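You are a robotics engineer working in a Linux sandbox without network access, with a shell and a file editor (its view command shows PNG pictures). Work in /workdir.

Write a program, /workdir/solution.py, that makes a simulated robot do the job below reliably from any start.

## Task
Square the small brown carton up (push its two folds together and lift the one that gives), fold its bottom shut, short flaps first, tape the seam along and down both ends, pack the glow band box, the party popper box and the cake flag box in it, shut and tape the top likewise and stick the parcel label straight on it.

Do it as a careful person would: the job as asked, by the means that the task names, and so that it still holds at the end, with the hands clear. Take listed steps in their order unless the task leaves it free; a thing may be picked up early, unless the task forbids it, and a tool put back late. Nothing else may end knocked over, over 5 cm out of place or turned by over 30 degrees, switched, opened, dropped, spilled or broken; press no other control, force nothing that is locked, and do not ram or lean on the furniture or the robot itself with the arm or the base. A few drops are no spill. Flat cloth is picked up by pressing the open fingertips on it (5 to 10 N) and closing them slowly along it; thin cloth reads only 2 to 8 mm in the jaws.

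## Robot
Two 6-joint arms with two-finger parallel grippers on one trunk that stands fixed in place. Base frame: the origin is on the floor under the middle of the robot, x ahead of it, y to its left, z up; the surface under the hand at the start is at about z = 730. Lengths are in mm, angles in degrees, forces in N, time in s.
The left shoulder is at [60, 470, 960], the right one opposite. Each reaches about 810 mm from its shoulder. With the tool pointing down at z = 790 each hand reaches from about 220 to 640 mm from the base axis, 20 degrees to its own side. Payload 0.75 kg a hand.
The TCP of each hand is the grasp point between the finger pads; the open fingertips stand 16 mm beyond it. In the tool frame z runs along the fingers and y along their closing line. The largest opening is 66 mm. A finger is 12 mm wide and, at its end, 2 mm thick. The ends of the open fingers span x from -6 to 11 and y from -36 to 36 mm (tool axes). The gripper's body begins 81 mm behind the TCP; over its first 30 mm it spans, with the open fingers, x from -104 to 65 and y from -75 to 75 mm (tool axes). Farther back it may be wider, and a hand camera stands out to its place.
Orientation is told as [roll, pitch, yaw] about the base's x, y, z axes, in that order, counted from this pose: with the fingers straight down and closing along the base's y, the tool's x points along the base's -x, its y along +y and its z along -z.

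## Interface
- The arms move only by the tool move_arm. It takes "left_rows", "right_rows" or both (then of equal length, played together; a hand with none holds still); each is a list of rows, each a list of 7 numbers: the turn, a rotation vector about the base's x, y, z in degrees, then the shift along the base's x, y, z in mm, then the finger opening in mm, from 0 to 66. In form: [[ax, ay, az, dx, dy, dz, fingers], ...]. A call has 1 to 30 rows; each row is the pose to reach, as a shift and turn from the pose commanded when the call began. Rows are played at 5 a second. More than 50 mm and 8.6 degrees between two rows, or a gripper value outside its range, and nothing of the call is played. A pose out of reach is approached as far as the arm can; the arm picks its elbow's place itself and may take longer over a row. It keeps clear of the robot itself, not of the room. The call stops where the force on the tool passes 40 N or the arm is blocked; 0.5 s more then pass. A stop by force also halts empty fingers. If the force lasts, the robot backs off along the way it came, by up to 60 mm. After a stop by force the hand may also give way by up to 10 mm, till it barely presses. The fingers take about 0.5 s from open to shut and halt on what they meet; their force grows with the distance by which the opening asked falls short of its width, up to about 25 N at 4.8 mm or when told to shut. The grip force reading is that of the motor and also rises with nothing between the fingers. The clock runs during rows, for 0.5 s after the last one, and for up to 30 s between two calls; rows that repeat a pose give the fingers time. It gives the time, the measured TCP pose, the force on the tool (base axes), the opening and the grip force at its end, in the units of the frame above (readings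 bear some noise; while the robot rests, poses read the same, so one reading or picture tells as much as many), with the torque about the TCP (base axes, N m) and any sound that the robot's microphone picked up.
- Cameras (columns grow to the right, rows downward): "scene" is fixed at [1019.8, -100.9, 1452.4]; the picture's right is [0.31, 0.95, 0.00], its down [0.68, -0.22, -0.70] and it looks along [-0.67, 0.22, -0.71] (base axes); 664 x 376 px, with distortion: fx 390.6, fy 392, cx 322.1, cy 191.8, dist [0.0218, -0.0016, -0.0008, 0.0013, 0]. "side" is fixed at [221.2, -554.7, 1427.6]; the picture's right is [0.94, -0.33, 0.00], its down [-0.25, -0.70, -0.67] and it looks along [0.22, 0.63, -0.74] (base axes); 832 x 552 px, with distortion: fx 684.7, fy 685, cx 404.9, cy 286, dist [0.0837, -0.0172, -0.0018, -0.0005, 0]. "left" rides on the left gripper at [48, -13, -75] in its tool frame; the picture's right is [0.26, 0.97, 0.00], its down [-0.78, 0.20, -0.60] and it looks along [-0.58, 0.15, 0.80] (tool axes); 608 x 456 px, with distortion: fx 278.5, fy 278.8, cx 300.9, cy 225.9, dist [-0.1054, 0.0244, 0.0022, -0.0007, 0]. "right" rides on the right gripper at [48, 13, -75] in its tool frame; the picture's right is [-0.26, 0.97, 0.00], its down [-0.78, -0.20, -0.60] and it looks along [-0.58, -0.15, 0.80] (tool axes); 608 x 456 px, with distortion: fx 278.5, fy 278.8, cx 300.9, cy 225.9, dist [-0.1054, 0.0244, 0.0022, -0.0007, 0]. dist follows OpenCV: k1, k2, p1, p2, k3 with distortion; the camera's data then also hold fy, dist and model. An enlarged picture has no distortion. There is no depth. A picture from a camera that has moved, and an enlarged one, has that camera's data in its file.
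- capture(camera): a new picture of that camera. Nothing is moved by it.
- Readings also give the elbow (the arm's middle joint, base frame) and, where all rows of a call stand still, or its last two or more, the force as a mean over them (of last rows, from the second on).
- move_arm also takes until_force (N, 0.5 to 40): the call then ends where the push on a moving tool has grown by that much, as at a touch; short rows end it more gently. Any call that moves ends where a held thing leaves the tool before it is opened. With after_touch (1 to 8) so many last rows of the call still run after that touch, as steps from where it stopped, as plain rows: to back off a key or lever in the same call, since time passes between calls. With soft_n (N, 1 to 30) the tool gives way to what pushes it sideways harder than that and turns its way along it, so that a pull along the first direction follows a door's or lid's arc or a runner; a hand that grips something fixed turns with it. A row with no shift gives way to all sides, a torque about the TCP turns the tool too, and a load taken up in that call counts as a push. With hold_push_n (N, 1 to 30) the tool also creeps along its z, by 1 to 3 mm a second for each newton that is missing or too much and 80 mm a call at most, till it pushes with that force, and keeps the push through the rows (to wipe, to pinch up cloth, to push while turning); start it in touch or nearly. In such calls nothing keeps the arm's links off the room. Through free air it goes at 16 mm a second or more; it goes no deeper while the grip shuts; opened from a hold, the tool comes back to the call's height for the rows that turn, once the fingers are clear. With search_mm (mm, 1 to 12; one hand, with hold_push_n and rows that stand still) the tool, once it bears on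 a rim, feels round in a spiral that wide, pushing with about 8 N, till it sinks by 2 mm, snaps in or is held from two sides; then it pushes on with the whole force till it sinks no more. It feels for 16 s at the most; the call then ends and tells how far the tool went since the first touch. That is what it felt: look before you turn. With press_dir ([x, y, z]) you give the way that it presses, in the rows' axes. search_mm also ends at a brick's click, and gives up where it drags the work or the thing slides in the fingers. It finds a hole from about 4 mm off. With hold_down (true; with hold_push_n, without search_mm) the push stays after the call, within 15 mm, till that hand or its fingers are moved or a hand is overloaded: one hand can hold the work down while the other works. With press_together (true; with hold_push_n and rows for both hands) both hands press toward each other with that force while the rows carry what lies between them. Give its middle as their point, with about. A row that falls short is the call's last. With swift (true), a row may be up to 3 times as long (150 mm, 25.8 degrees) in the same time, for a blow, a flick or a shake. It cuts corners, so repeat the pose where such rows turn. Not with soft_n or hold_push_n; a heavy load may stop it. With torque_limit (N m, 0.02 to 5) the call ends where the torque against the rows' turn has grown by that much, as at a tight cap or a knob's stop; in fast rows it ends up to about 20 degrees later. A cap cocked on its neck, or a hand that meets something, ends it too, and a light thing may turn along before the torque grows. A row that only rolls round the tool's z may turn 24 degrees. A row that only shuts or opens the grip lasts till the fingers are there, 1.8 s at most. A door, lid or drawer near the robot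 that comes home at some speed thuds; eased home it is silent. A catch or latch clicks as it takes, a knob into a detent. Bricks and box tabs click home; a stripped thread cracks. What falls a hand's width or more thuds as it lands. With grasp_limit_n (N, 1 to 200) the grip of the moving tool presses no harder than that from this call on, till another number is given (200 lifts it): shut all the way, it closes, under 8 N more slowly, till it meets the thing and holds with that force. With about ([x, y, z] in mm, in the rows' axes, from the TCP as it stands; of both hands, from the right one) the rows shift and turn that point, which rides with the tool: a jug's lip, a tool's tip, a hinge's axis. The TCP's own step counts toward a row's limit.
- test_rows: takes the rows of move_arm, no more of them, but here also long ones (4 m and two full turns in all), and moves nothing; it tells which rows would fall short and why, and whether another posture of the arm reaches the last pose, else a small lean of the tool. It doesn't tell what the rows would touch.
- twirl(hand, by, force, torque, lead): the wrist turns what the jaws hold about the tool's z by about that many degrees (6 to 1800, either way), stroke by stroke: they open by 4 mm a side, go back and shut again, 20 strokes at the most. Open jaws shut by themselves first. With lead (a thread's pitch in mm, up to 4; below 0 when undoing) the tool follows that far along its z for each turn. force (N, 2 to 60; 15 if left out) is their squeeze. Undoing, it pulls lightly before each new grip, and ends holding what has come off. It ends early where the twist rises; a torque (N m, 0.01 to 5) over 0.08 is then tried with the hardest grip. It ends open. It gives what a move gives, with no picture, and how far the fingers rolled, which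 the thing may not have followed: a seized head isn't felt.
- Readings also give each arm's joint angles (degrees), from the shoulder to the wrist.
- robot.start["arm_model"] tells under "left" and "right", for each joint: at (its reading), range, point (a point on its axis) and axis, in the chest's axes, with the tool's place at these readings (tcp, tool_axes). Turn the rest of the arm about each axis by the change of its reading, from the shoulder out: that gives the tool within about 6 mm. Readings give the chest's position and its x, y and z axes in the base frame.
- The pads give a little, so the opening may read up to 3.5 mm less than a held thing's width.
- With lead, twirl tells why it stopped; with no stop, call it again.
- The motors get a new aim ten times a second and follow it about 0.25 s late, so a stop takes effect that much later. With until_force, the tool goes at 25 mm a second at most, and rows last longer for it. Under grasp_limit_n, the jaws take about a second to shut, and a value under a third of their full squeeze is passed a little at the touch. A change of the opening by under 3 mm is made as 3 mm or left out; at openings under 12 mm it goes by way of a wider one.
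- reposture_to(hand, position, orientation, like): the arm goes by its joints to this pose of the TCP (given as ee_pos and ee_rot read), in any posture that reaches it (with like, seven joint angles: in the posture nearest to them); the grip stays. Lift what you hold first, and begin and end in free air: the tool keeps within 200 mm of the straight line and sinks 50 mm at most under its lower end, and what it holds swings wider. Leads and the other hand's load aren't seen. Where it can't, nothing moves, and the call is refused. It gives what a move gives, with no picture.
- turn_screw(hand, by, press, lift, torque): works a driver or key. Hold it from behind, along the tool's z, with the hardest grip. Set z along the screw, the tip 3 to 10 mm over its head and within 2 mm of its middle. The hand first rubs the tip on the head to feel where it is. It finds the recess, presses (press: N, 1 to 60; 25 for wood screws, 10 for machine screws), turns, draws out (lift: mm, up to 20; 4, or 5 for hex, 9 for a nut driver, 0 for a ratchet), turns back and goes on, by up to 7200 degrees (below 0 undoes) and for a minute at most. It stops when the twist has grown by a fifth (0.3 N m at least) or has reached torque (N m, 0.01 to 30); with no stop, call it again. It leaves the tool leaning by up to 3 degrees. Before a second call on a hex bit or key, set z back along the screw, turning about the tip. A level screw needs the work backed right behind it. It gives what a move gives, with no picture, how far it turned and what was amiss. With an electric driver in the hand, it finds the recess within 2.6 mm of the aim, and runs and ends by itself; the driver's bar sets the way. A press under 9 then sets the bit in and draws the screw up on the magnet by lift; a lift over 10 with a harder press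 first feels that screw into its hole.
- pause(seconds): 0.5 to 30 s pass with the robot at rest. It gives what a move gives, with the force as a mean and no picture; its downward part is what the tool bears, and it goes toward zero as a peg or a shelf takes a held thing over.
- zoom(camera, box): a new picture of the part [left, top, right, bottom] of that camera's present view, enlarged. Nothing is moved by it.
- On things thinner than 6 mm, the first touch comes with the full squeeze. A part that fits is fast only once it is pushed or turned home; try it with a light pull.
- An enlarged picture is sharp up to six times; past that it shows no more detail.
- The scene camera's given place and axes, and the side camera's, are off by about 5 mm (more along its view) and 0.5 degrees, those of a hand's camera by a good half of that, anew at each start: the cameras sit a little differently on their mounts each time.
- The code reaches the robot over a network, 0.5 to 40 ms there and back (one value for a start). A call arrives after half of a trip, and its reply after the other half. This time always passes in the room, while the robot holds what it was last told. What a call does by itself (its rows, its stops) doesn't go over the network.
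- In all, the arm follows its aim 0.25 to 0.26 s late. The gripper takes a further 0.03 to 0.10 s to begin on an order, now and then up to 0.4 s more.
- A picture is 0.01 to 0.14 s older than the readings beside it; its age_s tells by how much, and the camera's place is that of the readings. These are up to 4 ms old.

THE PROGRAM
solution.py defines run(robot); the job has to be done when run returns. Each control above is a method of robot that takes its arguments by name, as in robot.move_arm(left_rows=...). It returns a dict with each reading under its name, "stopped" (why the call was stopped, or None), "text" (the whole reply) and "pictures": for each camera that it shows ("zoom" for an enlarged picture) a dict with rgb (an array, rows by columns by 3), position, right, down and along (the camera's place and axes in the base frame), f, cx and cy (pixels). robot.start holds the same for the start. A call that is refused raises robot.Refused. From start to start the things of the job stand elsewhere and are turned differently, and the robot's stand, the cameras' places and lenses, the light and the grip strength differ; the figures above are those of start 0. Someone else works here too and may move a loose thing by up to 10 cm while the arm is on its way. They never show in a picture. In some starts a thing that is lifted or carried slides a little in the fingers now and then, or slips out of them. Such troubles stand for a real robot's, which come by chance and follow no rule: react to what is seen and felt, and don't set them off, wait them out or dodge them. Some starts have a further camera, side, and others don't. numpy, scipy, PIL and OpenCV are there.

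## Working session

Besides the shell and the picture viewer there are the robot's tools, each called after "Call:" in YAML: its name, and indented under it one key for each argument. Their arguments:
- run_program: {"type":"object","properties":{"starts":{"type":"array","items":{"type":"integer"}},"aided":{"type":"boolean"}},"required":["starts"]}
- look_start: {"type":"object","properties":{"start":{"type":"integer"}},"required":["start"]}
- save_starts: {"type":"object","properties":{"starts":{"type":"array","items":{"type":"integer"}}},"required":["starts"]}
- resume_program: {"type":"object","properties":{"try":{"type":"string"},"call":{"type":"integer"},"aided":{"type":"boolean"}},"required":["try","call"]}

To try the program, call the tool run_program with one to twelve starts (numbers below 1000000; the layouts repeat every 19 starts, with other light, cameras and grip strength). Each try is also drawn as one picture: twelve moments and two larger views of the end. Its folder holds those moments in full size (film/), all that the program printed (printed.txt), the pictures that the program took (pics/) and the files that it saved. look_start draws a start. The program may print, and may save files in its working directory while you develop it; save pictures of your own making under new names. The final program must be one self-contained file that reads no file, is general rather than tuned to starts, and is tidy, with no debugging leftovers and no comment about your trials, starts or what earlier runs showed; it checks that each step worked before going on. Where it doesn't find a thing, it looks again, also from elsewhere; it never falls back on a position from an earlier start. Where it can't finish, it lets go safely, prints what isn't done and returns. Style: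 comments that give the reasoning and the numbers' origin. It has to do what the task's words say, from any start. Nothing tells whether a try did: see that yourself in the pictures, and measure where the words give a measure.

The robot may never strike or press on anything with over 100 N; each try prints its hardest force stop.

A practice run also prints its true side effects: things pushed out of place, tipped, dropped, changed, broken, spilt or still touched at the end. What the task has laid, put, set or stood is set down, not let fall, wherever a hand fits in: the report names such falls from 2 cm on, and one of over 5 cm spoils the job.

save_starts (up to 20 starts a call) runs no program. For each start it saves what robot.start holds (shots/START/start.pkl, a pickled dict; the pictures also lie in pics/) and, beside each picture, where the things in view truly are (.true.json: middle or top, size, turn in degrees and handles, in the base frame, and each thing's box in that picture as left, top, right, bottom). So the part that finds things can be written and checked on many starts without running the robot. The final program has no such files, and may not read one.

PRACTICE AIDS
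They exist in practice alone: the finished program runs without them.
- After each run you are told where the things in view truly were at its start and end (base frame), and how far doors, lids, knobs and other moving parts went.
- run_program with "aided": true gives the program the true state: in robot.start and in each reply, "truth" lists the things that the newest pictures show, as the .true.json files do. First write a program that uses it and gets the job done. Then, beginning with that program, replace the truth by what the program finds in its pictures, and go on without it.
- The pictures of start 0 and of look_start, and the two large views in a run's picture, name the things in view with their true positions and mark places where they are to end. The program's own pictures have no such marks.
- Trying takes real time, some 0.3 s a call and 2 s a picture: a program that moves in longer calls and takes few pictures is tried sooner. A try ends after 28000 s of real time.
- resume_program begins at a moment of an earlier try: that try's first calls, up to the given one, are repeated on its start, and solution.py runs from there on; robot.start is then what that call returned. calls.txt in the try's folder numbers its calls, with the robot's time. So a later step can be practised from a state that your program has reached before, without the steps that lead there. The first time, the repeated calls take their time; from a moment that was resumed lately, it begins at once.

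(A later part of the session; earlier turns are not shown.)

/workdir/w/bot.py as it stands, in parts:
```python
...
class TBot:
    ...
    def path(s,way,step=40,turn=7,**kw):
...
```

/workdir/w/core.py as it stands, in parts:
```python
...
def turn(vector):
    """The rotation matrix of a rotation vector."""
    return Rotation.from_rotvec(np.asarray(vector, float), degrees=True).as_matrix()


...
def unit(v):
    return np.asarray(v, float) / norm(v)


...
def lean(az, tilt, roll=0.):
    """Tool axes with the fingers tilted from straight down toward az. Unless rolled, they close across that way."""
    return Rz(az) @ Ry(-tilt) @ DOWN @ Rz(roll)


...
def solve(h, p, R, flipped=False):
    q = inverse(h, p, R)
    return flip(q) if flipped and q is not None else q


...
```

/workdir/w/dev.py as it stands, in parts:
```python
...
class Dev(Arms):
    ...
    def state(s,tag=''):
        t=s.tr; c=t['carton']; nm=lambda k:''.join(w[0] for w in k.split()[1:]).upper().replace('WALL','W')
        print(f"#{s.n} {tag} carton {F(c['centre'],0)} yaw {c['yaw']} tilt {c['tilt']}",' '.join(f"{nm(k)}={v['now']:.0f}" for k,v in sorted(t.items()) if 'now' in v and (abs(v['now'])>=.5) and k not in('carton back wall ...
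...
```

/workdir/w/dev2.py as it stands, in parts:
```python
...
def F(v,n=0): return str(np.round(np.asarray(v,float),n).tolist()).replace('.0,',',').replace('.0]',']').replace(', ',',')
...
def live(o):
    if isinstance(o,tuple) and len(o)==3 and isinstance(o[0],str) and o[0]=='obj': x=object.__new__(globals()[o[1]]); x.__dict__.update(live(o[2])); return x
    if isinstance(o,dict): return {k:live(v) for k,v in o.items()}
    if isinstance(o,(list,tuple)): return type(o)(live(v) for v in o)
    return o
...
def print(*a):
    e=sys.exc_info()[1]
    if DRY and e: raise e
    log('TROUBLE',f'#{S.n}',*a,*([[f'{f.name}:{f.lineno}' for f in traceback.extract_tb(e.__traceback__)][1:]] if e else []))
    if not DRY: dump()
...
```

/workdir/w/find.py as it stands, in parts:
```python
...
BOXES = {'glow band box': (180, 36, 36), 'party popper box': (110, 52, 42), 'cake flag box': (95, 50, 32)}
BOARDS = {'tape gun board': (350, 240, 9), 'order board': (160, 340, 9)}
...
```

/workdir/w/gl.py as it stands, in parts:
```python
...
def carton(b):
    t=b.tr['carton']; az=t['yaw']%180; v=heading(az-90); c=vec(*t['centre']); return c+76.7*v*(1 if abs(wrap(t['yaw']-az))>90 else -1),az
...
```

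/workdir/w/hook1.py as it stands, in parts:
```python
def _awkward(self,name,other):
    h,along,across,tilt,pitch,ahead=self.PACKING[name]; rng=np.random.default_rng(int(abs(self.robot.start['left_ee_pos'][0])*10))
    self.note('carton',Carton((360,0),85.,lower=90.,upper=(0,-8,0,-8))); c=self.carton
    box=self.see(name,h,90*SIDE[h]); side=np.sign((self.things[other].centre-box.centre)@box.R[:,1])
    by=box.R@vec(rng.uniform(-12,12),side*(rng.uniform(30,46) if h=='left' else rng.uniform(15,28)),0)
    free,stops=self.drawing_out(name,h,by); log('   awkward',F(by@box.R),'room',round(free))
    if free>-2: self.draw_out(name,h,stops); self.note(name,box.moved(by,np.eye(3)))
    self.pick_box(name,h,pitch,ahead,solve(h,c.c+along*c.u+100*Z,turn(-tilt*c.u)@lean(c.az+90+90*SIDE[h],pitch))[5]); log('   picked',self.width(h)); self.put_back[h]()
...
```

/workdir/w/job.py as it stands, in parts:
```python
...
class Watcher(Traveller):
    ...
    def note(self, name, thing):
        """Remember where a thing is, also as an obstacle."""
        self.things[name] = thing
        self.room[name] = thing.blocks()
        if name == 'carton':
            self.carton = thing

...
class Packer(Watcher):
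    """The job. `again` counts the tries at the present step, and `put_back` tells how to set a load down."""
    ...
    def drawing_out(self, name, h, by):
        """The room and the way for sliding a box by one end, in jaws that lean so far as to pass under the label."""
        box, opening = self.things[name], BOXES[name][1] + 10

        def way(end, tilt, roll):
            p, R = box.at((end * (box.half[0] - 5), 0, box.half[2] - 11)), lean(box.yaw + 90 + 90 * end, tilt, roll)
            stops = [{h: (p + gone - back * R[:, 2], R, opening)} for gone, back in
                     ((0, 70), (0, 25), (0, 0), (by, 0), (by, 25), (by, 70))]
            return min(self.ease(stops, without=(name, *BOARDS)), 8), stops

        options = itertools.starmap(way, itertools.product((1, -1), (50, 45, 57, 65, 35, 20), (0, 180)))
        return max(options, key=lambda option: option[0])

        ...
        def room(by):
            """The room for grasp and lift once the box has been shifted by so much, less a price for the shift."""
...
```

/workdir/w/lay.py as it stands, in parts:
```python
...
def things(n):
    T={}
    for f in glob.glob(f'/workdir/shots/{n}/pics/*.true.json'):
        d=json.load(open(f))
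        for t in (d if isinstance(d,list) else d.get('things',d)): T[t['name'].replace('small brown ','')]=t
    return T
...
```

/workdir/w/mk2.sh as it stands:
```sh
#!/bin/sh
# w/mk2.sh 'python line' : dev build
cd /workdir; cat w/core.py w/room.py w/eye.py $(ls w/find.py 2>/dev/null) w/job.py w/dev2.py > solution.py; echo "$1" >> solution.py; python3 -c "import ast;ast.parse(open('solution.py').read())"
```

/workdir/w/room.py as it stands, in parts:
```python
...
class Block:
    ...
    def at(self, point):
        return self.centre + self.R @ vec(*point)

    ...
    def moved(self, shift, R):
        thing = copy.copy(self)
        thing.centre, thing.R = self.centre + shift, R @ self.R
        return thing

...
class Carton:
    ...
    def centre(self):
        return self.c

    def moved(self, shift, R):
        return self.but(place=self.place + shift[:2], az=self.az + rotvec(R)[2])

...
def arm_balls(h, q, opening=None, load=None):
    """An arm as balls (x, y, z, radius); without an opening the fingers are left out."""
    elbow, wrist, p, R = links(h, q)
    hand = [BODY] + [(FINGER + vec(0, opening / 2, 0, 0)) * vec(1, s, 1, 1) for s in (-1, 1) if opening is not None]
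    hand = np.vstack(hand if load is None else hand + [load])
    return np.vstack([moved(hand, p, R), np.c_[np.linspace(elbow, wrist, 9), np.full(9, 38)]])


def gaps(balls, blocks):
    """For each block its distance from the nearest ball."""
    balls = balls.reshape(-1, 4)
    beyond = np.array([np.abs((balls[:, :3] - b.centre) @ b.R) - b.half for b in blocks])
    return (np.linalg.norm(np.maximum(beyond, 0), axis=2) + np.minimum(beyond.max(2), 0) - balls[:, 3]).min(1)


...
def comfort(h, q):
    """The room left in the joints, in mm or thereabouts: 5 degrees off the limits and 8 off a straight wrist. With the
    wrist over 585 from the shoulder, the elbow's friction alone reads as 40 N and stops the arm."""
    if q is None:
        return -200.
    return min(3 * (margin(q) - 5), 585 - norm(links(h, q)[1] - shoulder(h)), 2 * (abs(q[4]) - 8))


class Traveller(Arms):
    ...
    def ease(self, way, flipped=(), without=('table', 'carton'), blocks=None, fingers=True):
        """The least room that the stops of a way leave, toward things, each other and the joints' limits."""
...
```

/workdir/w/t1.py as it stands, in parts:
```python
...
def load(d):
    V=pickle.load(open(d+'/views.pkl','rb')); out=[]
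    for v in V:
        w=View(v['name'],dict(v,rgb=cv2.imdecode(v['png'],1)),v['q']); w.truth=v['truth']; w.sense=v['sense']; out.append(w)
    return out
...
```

```bash
cd /workdir && grep -n "^#\?6[2-7]\b" -A8 runs/101_start30/trace.txt | cut -c1-230 | head -70; ls runs/101_start30/film; sed -n 60,68p runs/101_start30/calls.txt | cut -c1-200
```

```text
29:#62 travel:642 l p=[455,401,827] e=[0.6,-0.7,-0.1] F=[2,-1,4] w=62.0 
30:#63 draw_out:2180 l p=[456,377,790] e=[-0.3,0.9,-0.1] F=[-4,1,5] w=62.0 
31:#64 settle:392 l p=[457,376,790] e=[0.8,-0.4,-0.3] F=[0,2,5] w=61.5 
32:#65 settle:392 l p=[458,376,791] e=[1,-0.1,0.2] F=[2,1,4] w=62.0 
33:#66 draw_out:2182 l p=[458,376,786] e=[0,0,0] F=[1,0,-2] w=59.6 
34:#67 let_go:1645 r p=[432,-230,1121] e=[1,0.7,7.1] F=[-9,-3,-6] w=65.9 
35-#68 let_go:1645 l p=[457,412,914] e=[2.2,1.4,8.2] F=[-0,-1,-6] w=65.9 
36-#69 travel:642 l p=[478,373,977] e=[3.9,1.2,11.6] F=[1,-0,-4] w=65.9 
37-#71 watch:1391 l p=[478,372,977] e=[3,0.7,11.7] F=[5,-1,-0] w=65.9 
38-#73 travel:642 l p=[472,374,969] e=[0.8,1.7,3.4] F=[10,-1,2] w=65.9 
39-#74 watch:1391 l p=[471,374,969] e=[0.6,1.7,3.4] F=[10,-2,2] w=65.9 
40-#76 travel:642 l p=[456,402,828] e=[0.2,-0.1,0.4] F=[3,0,4] w=62.0 
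41-#77 draw_out:2180 l p=[457,378,790] e=[-0.4,1.3,-0.8] F=[-4,2,4] w=62.0 
42-#78 settle:392 l p=[459,377,790] e=[1.1,0.5,-0.3] F=[0,3,6] w=61.5 
00_0s.png
01_14s.png
02_29s.png
03_43s.png
04_73s.png
05_101s.png
06_107s.png
07_120s.png
08_136s.png
09_152s.png
10_170s.png
11_185s.png
60 121.3 s move_arm
61 121.3 s capture
62 124.0 s move_arm
63 125.3 s move_arm
64 126.4 s move_arm
65 127.5 s move_arm
66 129.3 s move_arm
67 132.6 s move_arm
68 135.9 s move_arm
```

View /workdir/runs/101_start30/film.png

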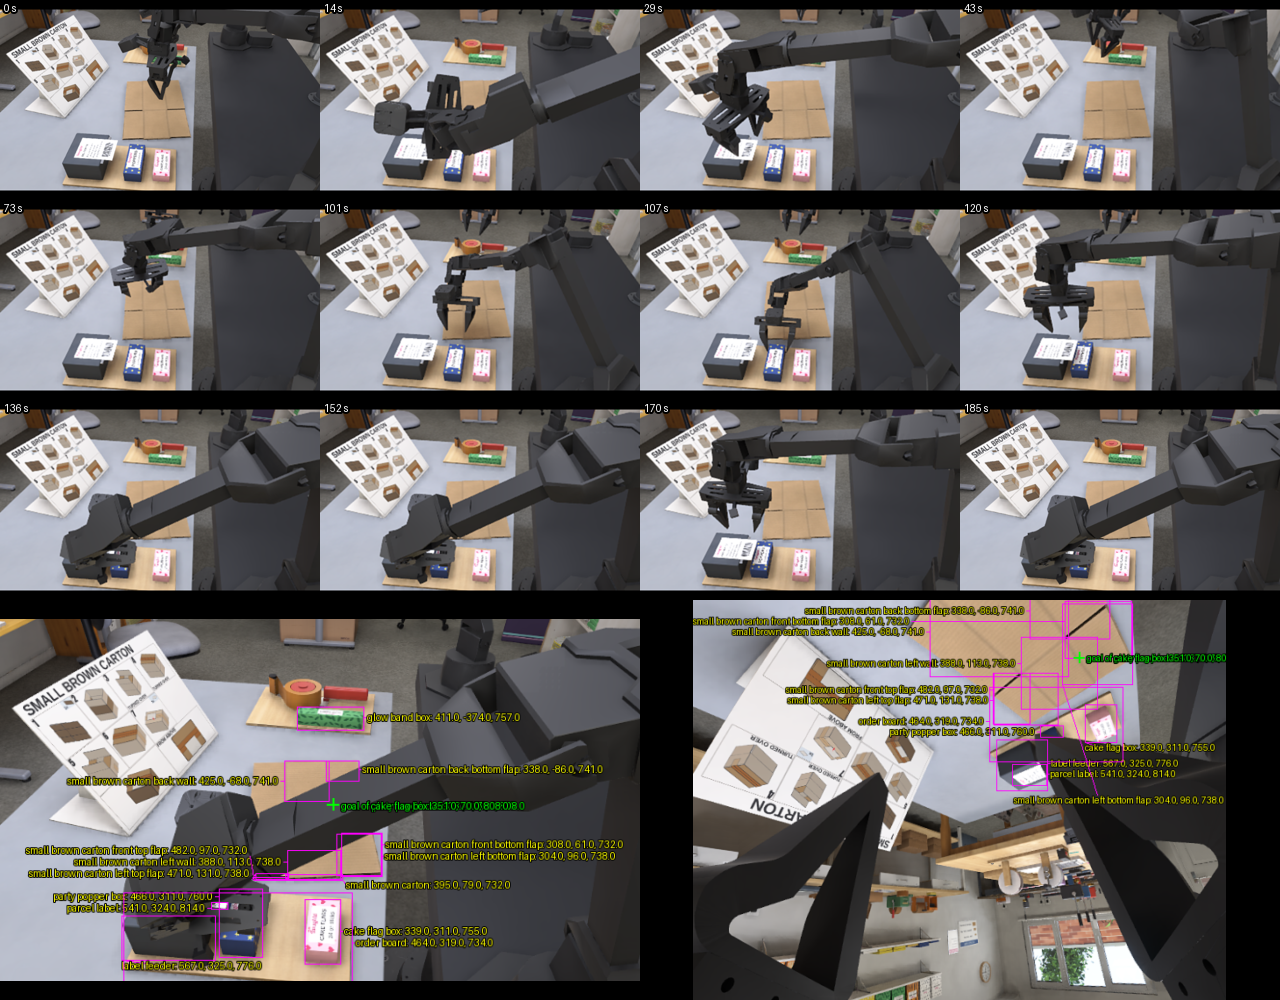

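```bash
cd /workdir && cat w/t41.py; grep -n "def strangers" -A32 w/find.py; grep -n "def attempt" -A48 w/job.py; grep -n "states" w/dev2.py | cut -c1-260
```

```text
"""offline: decisions of pick_box for displaced boxes"""
exec(open('w/t32.py').read().split("if __name__")[0])
class Got(Exception): pass
rng=np.random.default_rng(1); res={}
for n in range(19):
    P=packer(n); T=lay.things(n); P.note('carton',Carton((360,0),85.,lower=90.,upper=(0,-8,0,-8)))
    g=true_thing('glow band box',T); P.note('tape gun board',Block(vec(*g.at((60.5,-90,0))[:2],734.5),g.R,(350,240,9)))
    for name in BOXES: P.note(name,true_thing(name,T))
    for name in BOXES:
        home=P.things[name]; h,along,across,tilt,pitch,ahead=P.PACKING[name]; c=P.carton
        roll=solve(h,c.c+along*c.u+100*Z,turn(-tilt*c.u)@lean(c.az+90+90*SIDE[h],pitch))[5]
        for by in [0*Z]+[rng.choice([30,30,40,50,60,90])*heading(rng.uniform(0,360)) for _ in range(14)]:
            box=home.moved(by,np.eye(3)); rim=moved(np.array(lattice(np.linspace(-1,1,15)*box.half[0],np.linspace(-1,1,5)*box.half[1],[10],0),float),box.centre,box.R)
            if gaps(rim,P.blocks('table',name,*BOARDS)).min()<3 or not any(within(P.things[b],box.centre,-10) for b in BOARDS): continue
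            P.note(name,box); log=[]
            P.see=lambda nm,*a:P.things[nm]
            def approach(stop):
                p,R,_=stop[h]; log.append(('grasp',round(P.ease([{h:(p+(up-50)*Z,R,min(66,BOXES[name][1]+20))} for up in(0,15,30,45)],without=('table',name,*BOARDS))))); raise Got
            def draw_out(nm,hh,stops): log.append(('draw',F((stops[3][h][0]-stops[2][h][0])@box.R),round(np.degrees(np.arccos(-stops[0][h][1][2,2]))),round(P.ease(stops,without=(name,*BOARDS)))))
            P.approach,P.draw_out=approach,draw_out
            try: P.pick_box(name,h,pitch,ahead,roll)
            except Got: pass
            except Trouble as e: log.append(('fail',-99))
            bad=min(l[-1] for l in log); k=(name[:5],'home' if not by.any() else 'push' if len(log)>1 else 'plain',bad>=0); res[k]=res.get(k,0)+1
            if bad<-1 or len(log)>2 or not by.any() and len(log)>1: print(n,name[:5],F(by@home.R),'gap',round(gaps(rim,P.blocks('table',name,*BOARDS)).min()),log)
        P.note(name,home); P.room[name]=[]
print(sorted(res.items()))
277:def strangers(views, things):
278-    """Whatever else lies on the table and is over 50 x 50 in size, as blocks; their height is taken as 60."""
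279-    odd = plan_view(views, 'odd', TABLE + 15) > .6
280-    for name, thing in things.items():
281-        odd &= ~within(patches(name, thing)[0][1] if name == 'carton' else thing, CELLS, 30)
282-    count, labels = cv2.connectedComponents(cv2.morphologyEx(np.uint8(odd), cv2.MORPH_OPEN, np.ones((7, 7))))
283-    boxes = [cv2.minAreaRect(np.float32(CELLS[labels == k][:, :2])) for k in range(1, count)]
284-    return [Block((*middle, TABLE + 30), Rz(yaw), (*size, 60))
285-            for middle, size, yaw in boxes if size[0] * size[1] > 2500]
286-
287-
288-def lengthwise(name, views, thing):
289-    """The thing where it fits best along its own length; its long edges alone would fit anywhere."""
290-    return max((thing.moved(shift * thing.R[:, 0], np.eye(3)) for shift in range(-108, 109, 4)),
291-               key=lambda option: (support(views, COLOURS[name], *outline(option), 2.) - .2).sum())
292-
293-
294-def fit_thing(name, views, guess, boards):
295-    """A thing at or near its last place, or as far off as someone may have moved it (100, with room to spare)."""
296-    def refined(thing):
297-        return thing and slide(views, COLOURS[name], lengthwise(name, views, thing), 6, 3)
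298-
299-    near = refined(slide(views, COLOURS[name], guess, 14, 6))
300-    if rating(name, views, near) > .6 and norm(near.centre - guess.centre) < 15:
301-        return near
302-    around = np.linalg.norm((CELLS - guess.centre)[..., :2], axis=2) < 170 + guess.half[0]
303-    far = refined(search(views, name, around, boards))
304-    return best_of(name, views, [max(filter(None, (far, near)), key=lambda thing: rating(name, views, thing))], .5)
305-
306-
307-def stays(name, views, thing):
308-    """Whether a last look from close by still finds the thing in its place. The hands hide much of the carton then."""
309-    seen = slide(views, COLOURS[name], thing, 9, 3)
324:    def attempt(self, name, step):
325-        """Try a step up to four times, each new try beginning with free hands and a look at the carton."""
326-        for self.again in range(4):
327-            try:
328-                if self.again:
329-                    self.let_go(keep=self.pinch is not None)
330-                    if self.carton:
331-                        self.see_carton()
332-                step()
333-                return True
334-            except Exception as trouble:
335-                print(f'Trouble with {name}: {trouble}')
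336-        return False
337-
338-    def let_go(self, keep=False):
339-        """Ease all pushes, draw low hands back along their fingers and up, and put loads back unless they are to be
340-        kept. Where a hand can't go back 60, less will do."""
341-        for h in HANDS[::-1]:
342-            (p, R), empty = self.goal(h), self.load[h] is None
343-            eased = {h: (p, R, min(66, self.width(h) + 12) if empty else None, 0 * Z)}
344-            for back in (60, 30, 0) * int(p[2] < TABLE + 300):
345-                with contextlib.suppress(Trouble):
346-                    self.move([eased] * 3 + [{h: (p - back * R[:, 2] + up * Z,)} for up in (10, 70)], step=12,
347-                              **{'grasp_limit_n': 200} if empty else {})
348-                    break
349-            if self.load[h] is not None and not keep:
350-                self.put_back[h]()
351-
352-    # ------------------------------------------------------------ squaring
353-
354-    def squaring_room(self, plan):
355-        """The least room for the hands while squaring and then lifting the carton, and for its flaps (253 x 372)."""
356-        carton, done = plan.carton, plan.result()
357-        way = [plan.both(carton.shear, 7)] + [plan.both(a) for a in (20, 45, 60, 75, 90) if a > carton.shear]
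358-        way += [plan.left(90, 12, 8), plan.left(90, 20, 40), plan.top(135)]
359-        rim = np.array(lattice((-127, 0, 127), (-185, -90, 90, 185), [0], 0), float)
360-        rim = moved(rim, vec(*carton.place, TABLE + 4), Rz(carton.az - 90))
361-        rim = np.vstack([rim, rim + vec(0, 0, 60, 0)])
362-        sheet = gaps(rim, self.blocks('table', 'carton')).min() if carton.shear < 15 else 99
363-        return min(self.ease(way), sheet, self.ease([clamp_stop(done.c, done.az, 0, (-12, 35), 15)], HANDS) + 4)
364-
365-    def best_squaring(self, cartons):
366-        """The plan with the most room, up to 20; after that, the one that begins nearest and ends in the middle."""
367-        def merit(plan):
368-            far = norm(plan.carton.place - self.carton.place) + abs(plan.carton.az - self.carton.az)
369-            askew = norm(plan.result().place - (370, -10)) + 3 * abs(plan.carton.az - 88) + plan.slide
370-            return min(self.squaring_room(plan), 20) - far / 100 - askew / 25
371-        return max((Squaring(carton, slide) for carton in cartons for slide in (100, 120, 140)), key=merit)
372-
159:def dump(): pickle.dump(KEYS,open('keys.pkl','wb')); pickle.dump(dict(lags=LAGS,states=STATES,fits=FITS,shots=plain([bare(v) for v in SHOTS])),open('state.pkl','wb'))
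170:        d=pickle.load(open(f.replace('keys','state'),'rb'))['states']; first=min(c)[1]; log('resumed',f,first,round(min(c)[0],2))
```

```bash
cd /workdir && cat > w/t47.py <<'EOF'
exec(open('w/vz.py').read()); sys.path.insert(0,'/workdir/w'); import lay
class Rb:
    def __init__(s,n): s.start=pickle.load(open(f'/workdir/shots/{n}/start.pkl','rb'))
def real_packers(step=None):
    seen={}
    for d in sorted(glob.glob('runs/09[0-7]_*')+glob.glob('runs/08[5-9]_*'),reverse=True):
        n=int(d.split('start')[1])%19
        if n in seen or not os.path.exists(d+'/state.pkl'): continue
        S=pickle.load(open(d+'/state.pkl','rb'))['states']
        st=[live(S[k][2]) for k in sorted(S)]
        st=[s for s in st if 'things' in s and 'party popper box' in s['things'] and s['room'].get('party popper box') and s['carton'] is not None and s['carton'].lower]
        if len(st)<3: continue
        P=Packer(Rb(n)); s=st[-1]
        for k,t in s['things'].items(): P.note(k,t)
        P.room['other things']=s['room']['other things']; P.note('carton',s['carton']); seen[n]=(P,d)
        P.room['glow band box']=s['room']['glow band box']
    return seen
if __name__=='__main__':
  name='party popper box'; h='left'
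  for n,(P,d) in sorted(real_packers().items()):
    home=P.things[name]; by=42*home.R[:,1]*np.sign((P.things['label feeder'].centre-home.centre)@home.R[:,1]); box=home.moved(by,np.eye(3)); P.note(name,box)
    print(n,d[5:],F(box.centre),'carton',F(P.carton.place),round(P.carton.az),F(P.carton.upper),[(F(b.centre[:2]),F(b.half[:2])) for b in P.room['other things'] if b.centre[1]>300])
    for end in(1,-1):
      o=[]
      for tilt in (35,45,50,57,65):
        best=(-99,'')
        for roll in (0,180):
          p,R=box.at((end*50,0,10)),lean(box.yaw+90+90*end,tilt,roll); worst=(99,'')
          for k,(gone,back) in enumerate(((0,70),(0,25),(0,0),(-by,0),(-by,25),(-by,70))):
            q=solve(h,p+gone-back*R[:,2],R)
            if q is None: worst=(-99,'far'); break
            b=arm_balls(h,q,62); worst=min(worst,(round(comfort(h,q)),f'cmf'),*[(round(g),nm[:3]+str(i)*(nm[0]=='l')+f'@{k}') for nm,bl in P.room.items() if nm not in(name,*BOARDS) and bl for i,g in enumerate(gaps(b,bl))])
          best=max(best,worst)
        o.append(f'{tilt}:{best[0]} {best[1]}')
      print('   y%+d'%np.sign((end*box.R[:,0])[1]),' | '.join(o))
EOF
python3 w/t47.py
```

```text
0 097_start38 [484,357,760] carton [366,-4] 82 [0,-8,0,-8] [('[416,642]', '[114,100]')]
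   y+1 35:1 lab0@2 | 45:-2 oth@3 | 50:-5 oth@3 | 57:-17 oth@1 | 65:-28 oth@4
   y-1 35:1 lab0@2 | 45:2 lab0@2 | 50:-5 car@5 | 57:-34 car@5 | 65:-34 car@0
1 097_start39 [458,354,760] carton [365,-2] 82 [0,-10,0,-10] [('[404,636]', '[108,100]')]
   y+1 35:0 lab2@2 | 45:2 lab0@2 | 50:-1 oth@1 | 57:-17 oth@1 | 65:-22 oth@1
   y-1 35:1 lab2@2 | 45:3 lab0@2 | 50:-10 car@4 | 57:-35 car@0 | 65:-37 car@5
2 097_start40 [437,371,760] carton [360,-6] 83 [0,-10,2,-8] [('[404,633]', '[97,107]')]
   y+1 35:1 lab0@2 | 45:-7 oth@2 | 50:-17 oth@3 | 57:-31 oth@3 | 65:-36 oth@4
   y-1 35:0 lab2@2 | 45:2 lab0@2 | 50:1 car@5 | 57:-28 car@5 | 65:-37 car@0
3 097_start41 [432,349,760] carton [362,-4] 81 [0,-8,0,-10] [('[340,629]', '[91,116]')]
   y+1 35:1 lab0@2 | 45:2 oth@3 | 50:-1 oth@4 | 57:-16 oth@4 | 65:-17 oth@5
   y-1 35:0 lab2@2 | 45:1 lab0@2 | 50:-13 car@4 | 57:-32 car@4 | 65:-36 car@0
4 095_start23 [356,365,760] carton [360,-2] 82 [0,-10,0,-8] [('[298,648]', '[108,102]')]
   y+1 35:2 lab0@2 | 45:-3 oth@3 | 50:-6 oth@3 | 57:-17 oth@1 | 65:-29 oth@4
   y-1 35:0 lab2@2 | 45:2 lab0@2 | 50:-8 car@0 | 57:-34 car@0 | 65:-36 car@0
5 089_start24 [398,334,760] carton [359,-2] 81 [-2,-12,0,-10] [('[335,643]', '[97,114]')]
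   y+1 35:1 lab0@2 | 45:2 lab0@2 | 50:4 lab0@2 | 57:6 lab0@2 | 65:-17 oth@0
   y-1 35:0 lab2@2 | 45:-9 car@1 | 50:-28 car@1 | 57:-35 car@5 | 65:-38 car@3
6 091_start25 [422,326,760] carton [356,-1] 82 [-2,-10,0,-8] [('[335,625]', '[89,113]')]
   y+1 35:0 lab0@2 | 45:1 lab0@2 | 50:2 lab0@2 | 57:5 lab0@2 | 65:-17 oth@0
   y-1 35:0 lab0@2 | 45:-11 car@1 | 50:-29 car@0 | 57:-38 car@1 | 65:-44 cmf
7 091_start26 [396,334,760] carton [361,-2] 81 [0,-8,0,-8] [('[335,630]', '[91,111]')]
   y+1 35:1 lab0@2 | 45:-1 oth@3 | 50:-3 oth@3 | 57:-17 oth@4 | 65:-23 oth@4
   y-1 35:0 lab0@2 | 45:-11 car@4 | 50:-29 car@5 | 57:-38 car@4 | 65:-38 car@2
8 091_start27 [408,331,760] carton [362,-2] 82 [0,-10,0,-10] [('[368,646]', '[110,100]')]
   y+1 35:1 lab0@2 | 45:2 lab0@2 | 50:4 lab0@2 | 57:6 lab0@2 | 65:-17 oth@0
   y-1 35:1 lab0@2 | 45:-11 car@4 | 50:-29 car@5 | 57:-37 car@4 | 65:-37 car@5
9 097_start47 [431,355,760] carton [359,-3] 83 [0,-7,0,-8] [('[364,644]', '[112,100]')]
   y+1 35:0 lab0@2 | 45:1 lab0@2 | 50:-1 oth@1 | 57:-17 oth@1 | 65:-18 oth@1
   y-1 35:0 lab0@2 | 45:1 lab0@2 | 50:-9 car@4 | 57:-31 car@0 | 65:-40 car@1
10 091_start29 [367,326,760] carton [364,-6] 83 [-2,-10,0,-10] [('[298,611]', '[94,134]'), ('[454,730]', '[26,34]')]
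   y+1 35:1 lab2@2 | 45:-7 oth@2 | 50:-17 oth@3 | 57:-25 oth@3 | 65:-36 oth@4
   y-1 35:1 lab0@2 | 45:-18 car@3 | 50:-33 car@4 | 57:-37 car@2 | 65:-39 car@3
11 089_start30 [462,321,760] carton [367,-3] 83 [0,-10,0,-10] [('[395,584]', '[96,103]'), ('[544,730]', '[26,36]')]
   y+1 35:0 lab2@2 | 45:-7 oth@3 | 50:-16 oth@3 | 57:-17 oth@1 | 65:-36 oth@4
   y-1 35:1 lab0@2 | 45:-13 car@3 | 50:-29 car@5 | 57:-40 car@3 | 65:-99 far
12 089_start31 [432,353,760] carton [357,-4] 81 [0,-8,0,-8] [('[349,635]', '[94,112]')]
   y+1 35:0 lab0@2 | 45:2 lab0@2 | 50:-1 oth@4 | 57:-13 oth@4 | 65:-17 oth@0
   y-1 35:0 lab0@2 | 45:1 lab0@2 | 50:-8 car@0 | 57:-31 car@5 | 65:-40 car@4
13 089_start32 [457,345,760] carton [362,-3] 81 [0,-10,0,-10] [('[396,628]', '[95,111]')]
   y+1 35:0 lab2@2 | 45:-7 oth@3 | 50:-17 oth@3 | 57:-21 oth@3 | 65:-36 oth@4
   y-1 35:1 lab0@2 | 45:2 lab0@2 | 50:-15 car@4 | 57:-34 car@4 | 65:-99 far
14 089_start33 [396,364,760] carton [357,-5] 82 [0,-7,0,-8] [('[352,644]', '[112,100]')]
   y+1 35:2 lab0@2 | 45:-7 oth@3 | 50:-13 oth@3 | 57:-17 oth@1 | 65:-35 oth@4
   y-1 35:-1 lab2@2 | 45:0 lab0@2 | 50:-5 car@0 | 57:-34 car@0 | 65:-34 car@1
15 097_start34 [403,358,760] carton [364,-4] 81 [-2,-8,0,-8] [('[342,633]', '[92,119]')]
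   y+1 35:1 lab2@2 | 45:-7 oth@3 | 50:-17 oth@3 | 57:-27 oth@3 | 65:-36 oth@4
   y-1 35:0 lab2@2 | 45:2 lab0@2 | 50:-13 car@4 | 57:-31 car@4 | 65:-37 car@1
16 085_start35 [429,318,760] carton [365,-6] 81 [-2,-8,0,-10] [('[346,627]', '[91,112]')]
   y+1 35:0 lab0@2 | 45:2 lab0@2 | 50:4 lab0@2 | 57:6 lab0@2 | 65:1 oth@0
   y-1 35:-1 lab2@2 | 45:-15 car@1 | 50:-30 car@1 | 57:-40 car@3 | 65:-37 car@2
17 097_start36 [410,363,760] carton [360,-5] 81 [0,-8,0,-8] [('[342,633]', '[92,115]')]
   y+1 35:1 lab0@2 | 45:-7 oth@3 | 50:-17 oth@3 | 57:-29 oth@3 | 65:-36 oth@4
   y-1 35:1 lab0@2 | 45:2 lab0@2 | 50:-6 car@5 | 57:-34 car@5 | 65:-36 car@4
18 097_start37 [485,364,760] carton [359,-4] 82 [0,-7,0,-8] [('[396,628]', '[92,125]')]
   y+1 35:0 lab0@2 | 45:-7 oth@2 | 50:-17 oth@2 | 57:-31 oth@3 | 65:-38 oth@3
   y-1 35:0 lab2@2 | 45:2 lab0@2 | 50:-4 cmf | 57:-37 cmf | 65:-99 far
```

```bash
cd /workdir && cat > w/t48.py <<'EOF'
exec(open('w/t47.py').read().split("if __name__")[0])
name='party popper box'; h='left'
def variant(P,box,by,insets,soft,extra=10,leans=(0,),tilts=(50,45,57,65,35,20)):
    best=None
    for inset,ln,end,tilt,roll in itertools.product(insets,leans,(1,-1),tilts,(0,180)):
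        p,R=box.at((end*(box.half[0]-inset),0,box.half[2]-11)),lean(box.yaw+90+90*end,tilt,roll)
        R=turn(ln*np.cross(Z,unit(by)))@R
        stops=[{h:(p+gone-back*R[:,2],R,BOXES[name][1]+extra)} for gone,back in ((0,70),(0,25),(0,0),(by,0),(by,25),(by,70))]
        hard=P.ease(stops,without=(name,*BOARDS,'other things')); r=min(hard,P.ease(stops,without=(name,*BOARDS))+soft,8)
        if best is None or r>best[0]: best=(r,hard,tilt)
    return best[1]
Ps=real_packers(); out={}
for n,(P,d) in sorted(Ps.items()):
    home=P.things[name]; s=home.R[:,1]*np.sign((P.things['label feeder'].centre-home.centre)@home.R[:,1])
    for dist,lat in itertools.product((42,50,58),(-12,12)):
        box=home.moved(dist*s+lat*home.R[:,0],np.eye(3)); P.note(name,box); by=-dist*s
        for key,kw in dict(now=dict(insets=(5,),soft=0),soft=dict(insets=(5,),soft=12),end=dict(insets=(5,0),soft=12),soft20=dict(insets=(5,0),soft=20),lean=dict(insets=(5,0),soft=12,leans=(0,10)),lean20=dict(insets=(5,0),soft=12,leans=(0,18))).items():
            out.setdefault((dist,key),[]).append(variant(P,box,by,**kw))
for k,v in out.items(): print(k,np.round(np.percentile(v,(0,25,50,75))))
EOF
time python3 w/t48.py
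```

```text
(42, 'now') [1. 5. 6. 7.]
(42, 'soft') [1. 5. 6. 7.]
(42, 'end') [ 3.  8. 10. 10.]
(42, 'soft20') [ 3.  8.  9. 10.]
(42, 'lean') [ 8.  9. 10. 11.]
(42, 'lean20') [ 3.  9.  9. 10.]
(50, 'now') [-6.  0.  0.  1.]
(50, 'soft') [-6.  0.  2.  3.]
(50, 'end') [-2.  3.  4.  4.]
(50, 'soft20') [-2.  3.  4.  4.]
(50, 'lean') [1. 3. 4. 4.]
(50, 'lean20') [-1.  3.  4.  4.]
(58, 'now') [-6. -5. -5. -5.]
(58, 'soft') [-6. -5. -5. -4.]
(58, 'end') [-4. -2. -2. -2.]
(58, 'soft20') [-4. -2. -2. -2.]
(58, 'lean') [-4. -2. -2. -2.]
(58, 'lean20') [-4. -2. -2. -2.]
real	2m48.223s
user	2m43.099s
sys	0m0.138s
```

```bash
cd /workdir && python3 - <<'EOF'
s=open('w/job.py').read()
a=s.index('        def way(end, tilt, roll):'); b=s.index('        return max(options, key=lambda option: option[0])',a)
new='''        def way(inset, end, tilt, roll):
            p = box.at((end * (box.half[0] - inset), 0, box.half[2] - 11))
            R = lean(box.yaw + 90 + 90 * end, tilt, roll)
            stops = [{h: (p + gone - back * R[:, 2], R, opening)} for gone, back in
                     ((0, 70), (0, 25), (0, 0), (by, 0), (by, 25), (by, 70))]
            # The other things are known only by a rectangle round them and a guessed height, so they count less than
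            # the measured ones, and less still once a way has been blocked.
            return min(self.ease(stops, without=(name, *BOARDS, 'other things')),
                       self.ease(stops, without=(name, *BOARDS)) + 12 + 6 * self.again, 8), stops

        options = itertools.starmap(way, itertools.product((5, 0), (1, -1), (50, 45, 57, 65, 35, 20), (0, 180)))
'''
open('w/job.py','w').write(s[:a]+new+s[b:])
h=open('w/hook1.py').read()
# on a retry the box is not displaced a second time
h=h.replace("if free>-2: self.draw_out","if free>-2 and not self.again: self.draw_out")
open('w/hook1.py','w').write(h)
EOF
w/mk2.sh "$(cat w/hook1.py)"; awk 'length>120' w/job.py
```

```text
(no output)
```

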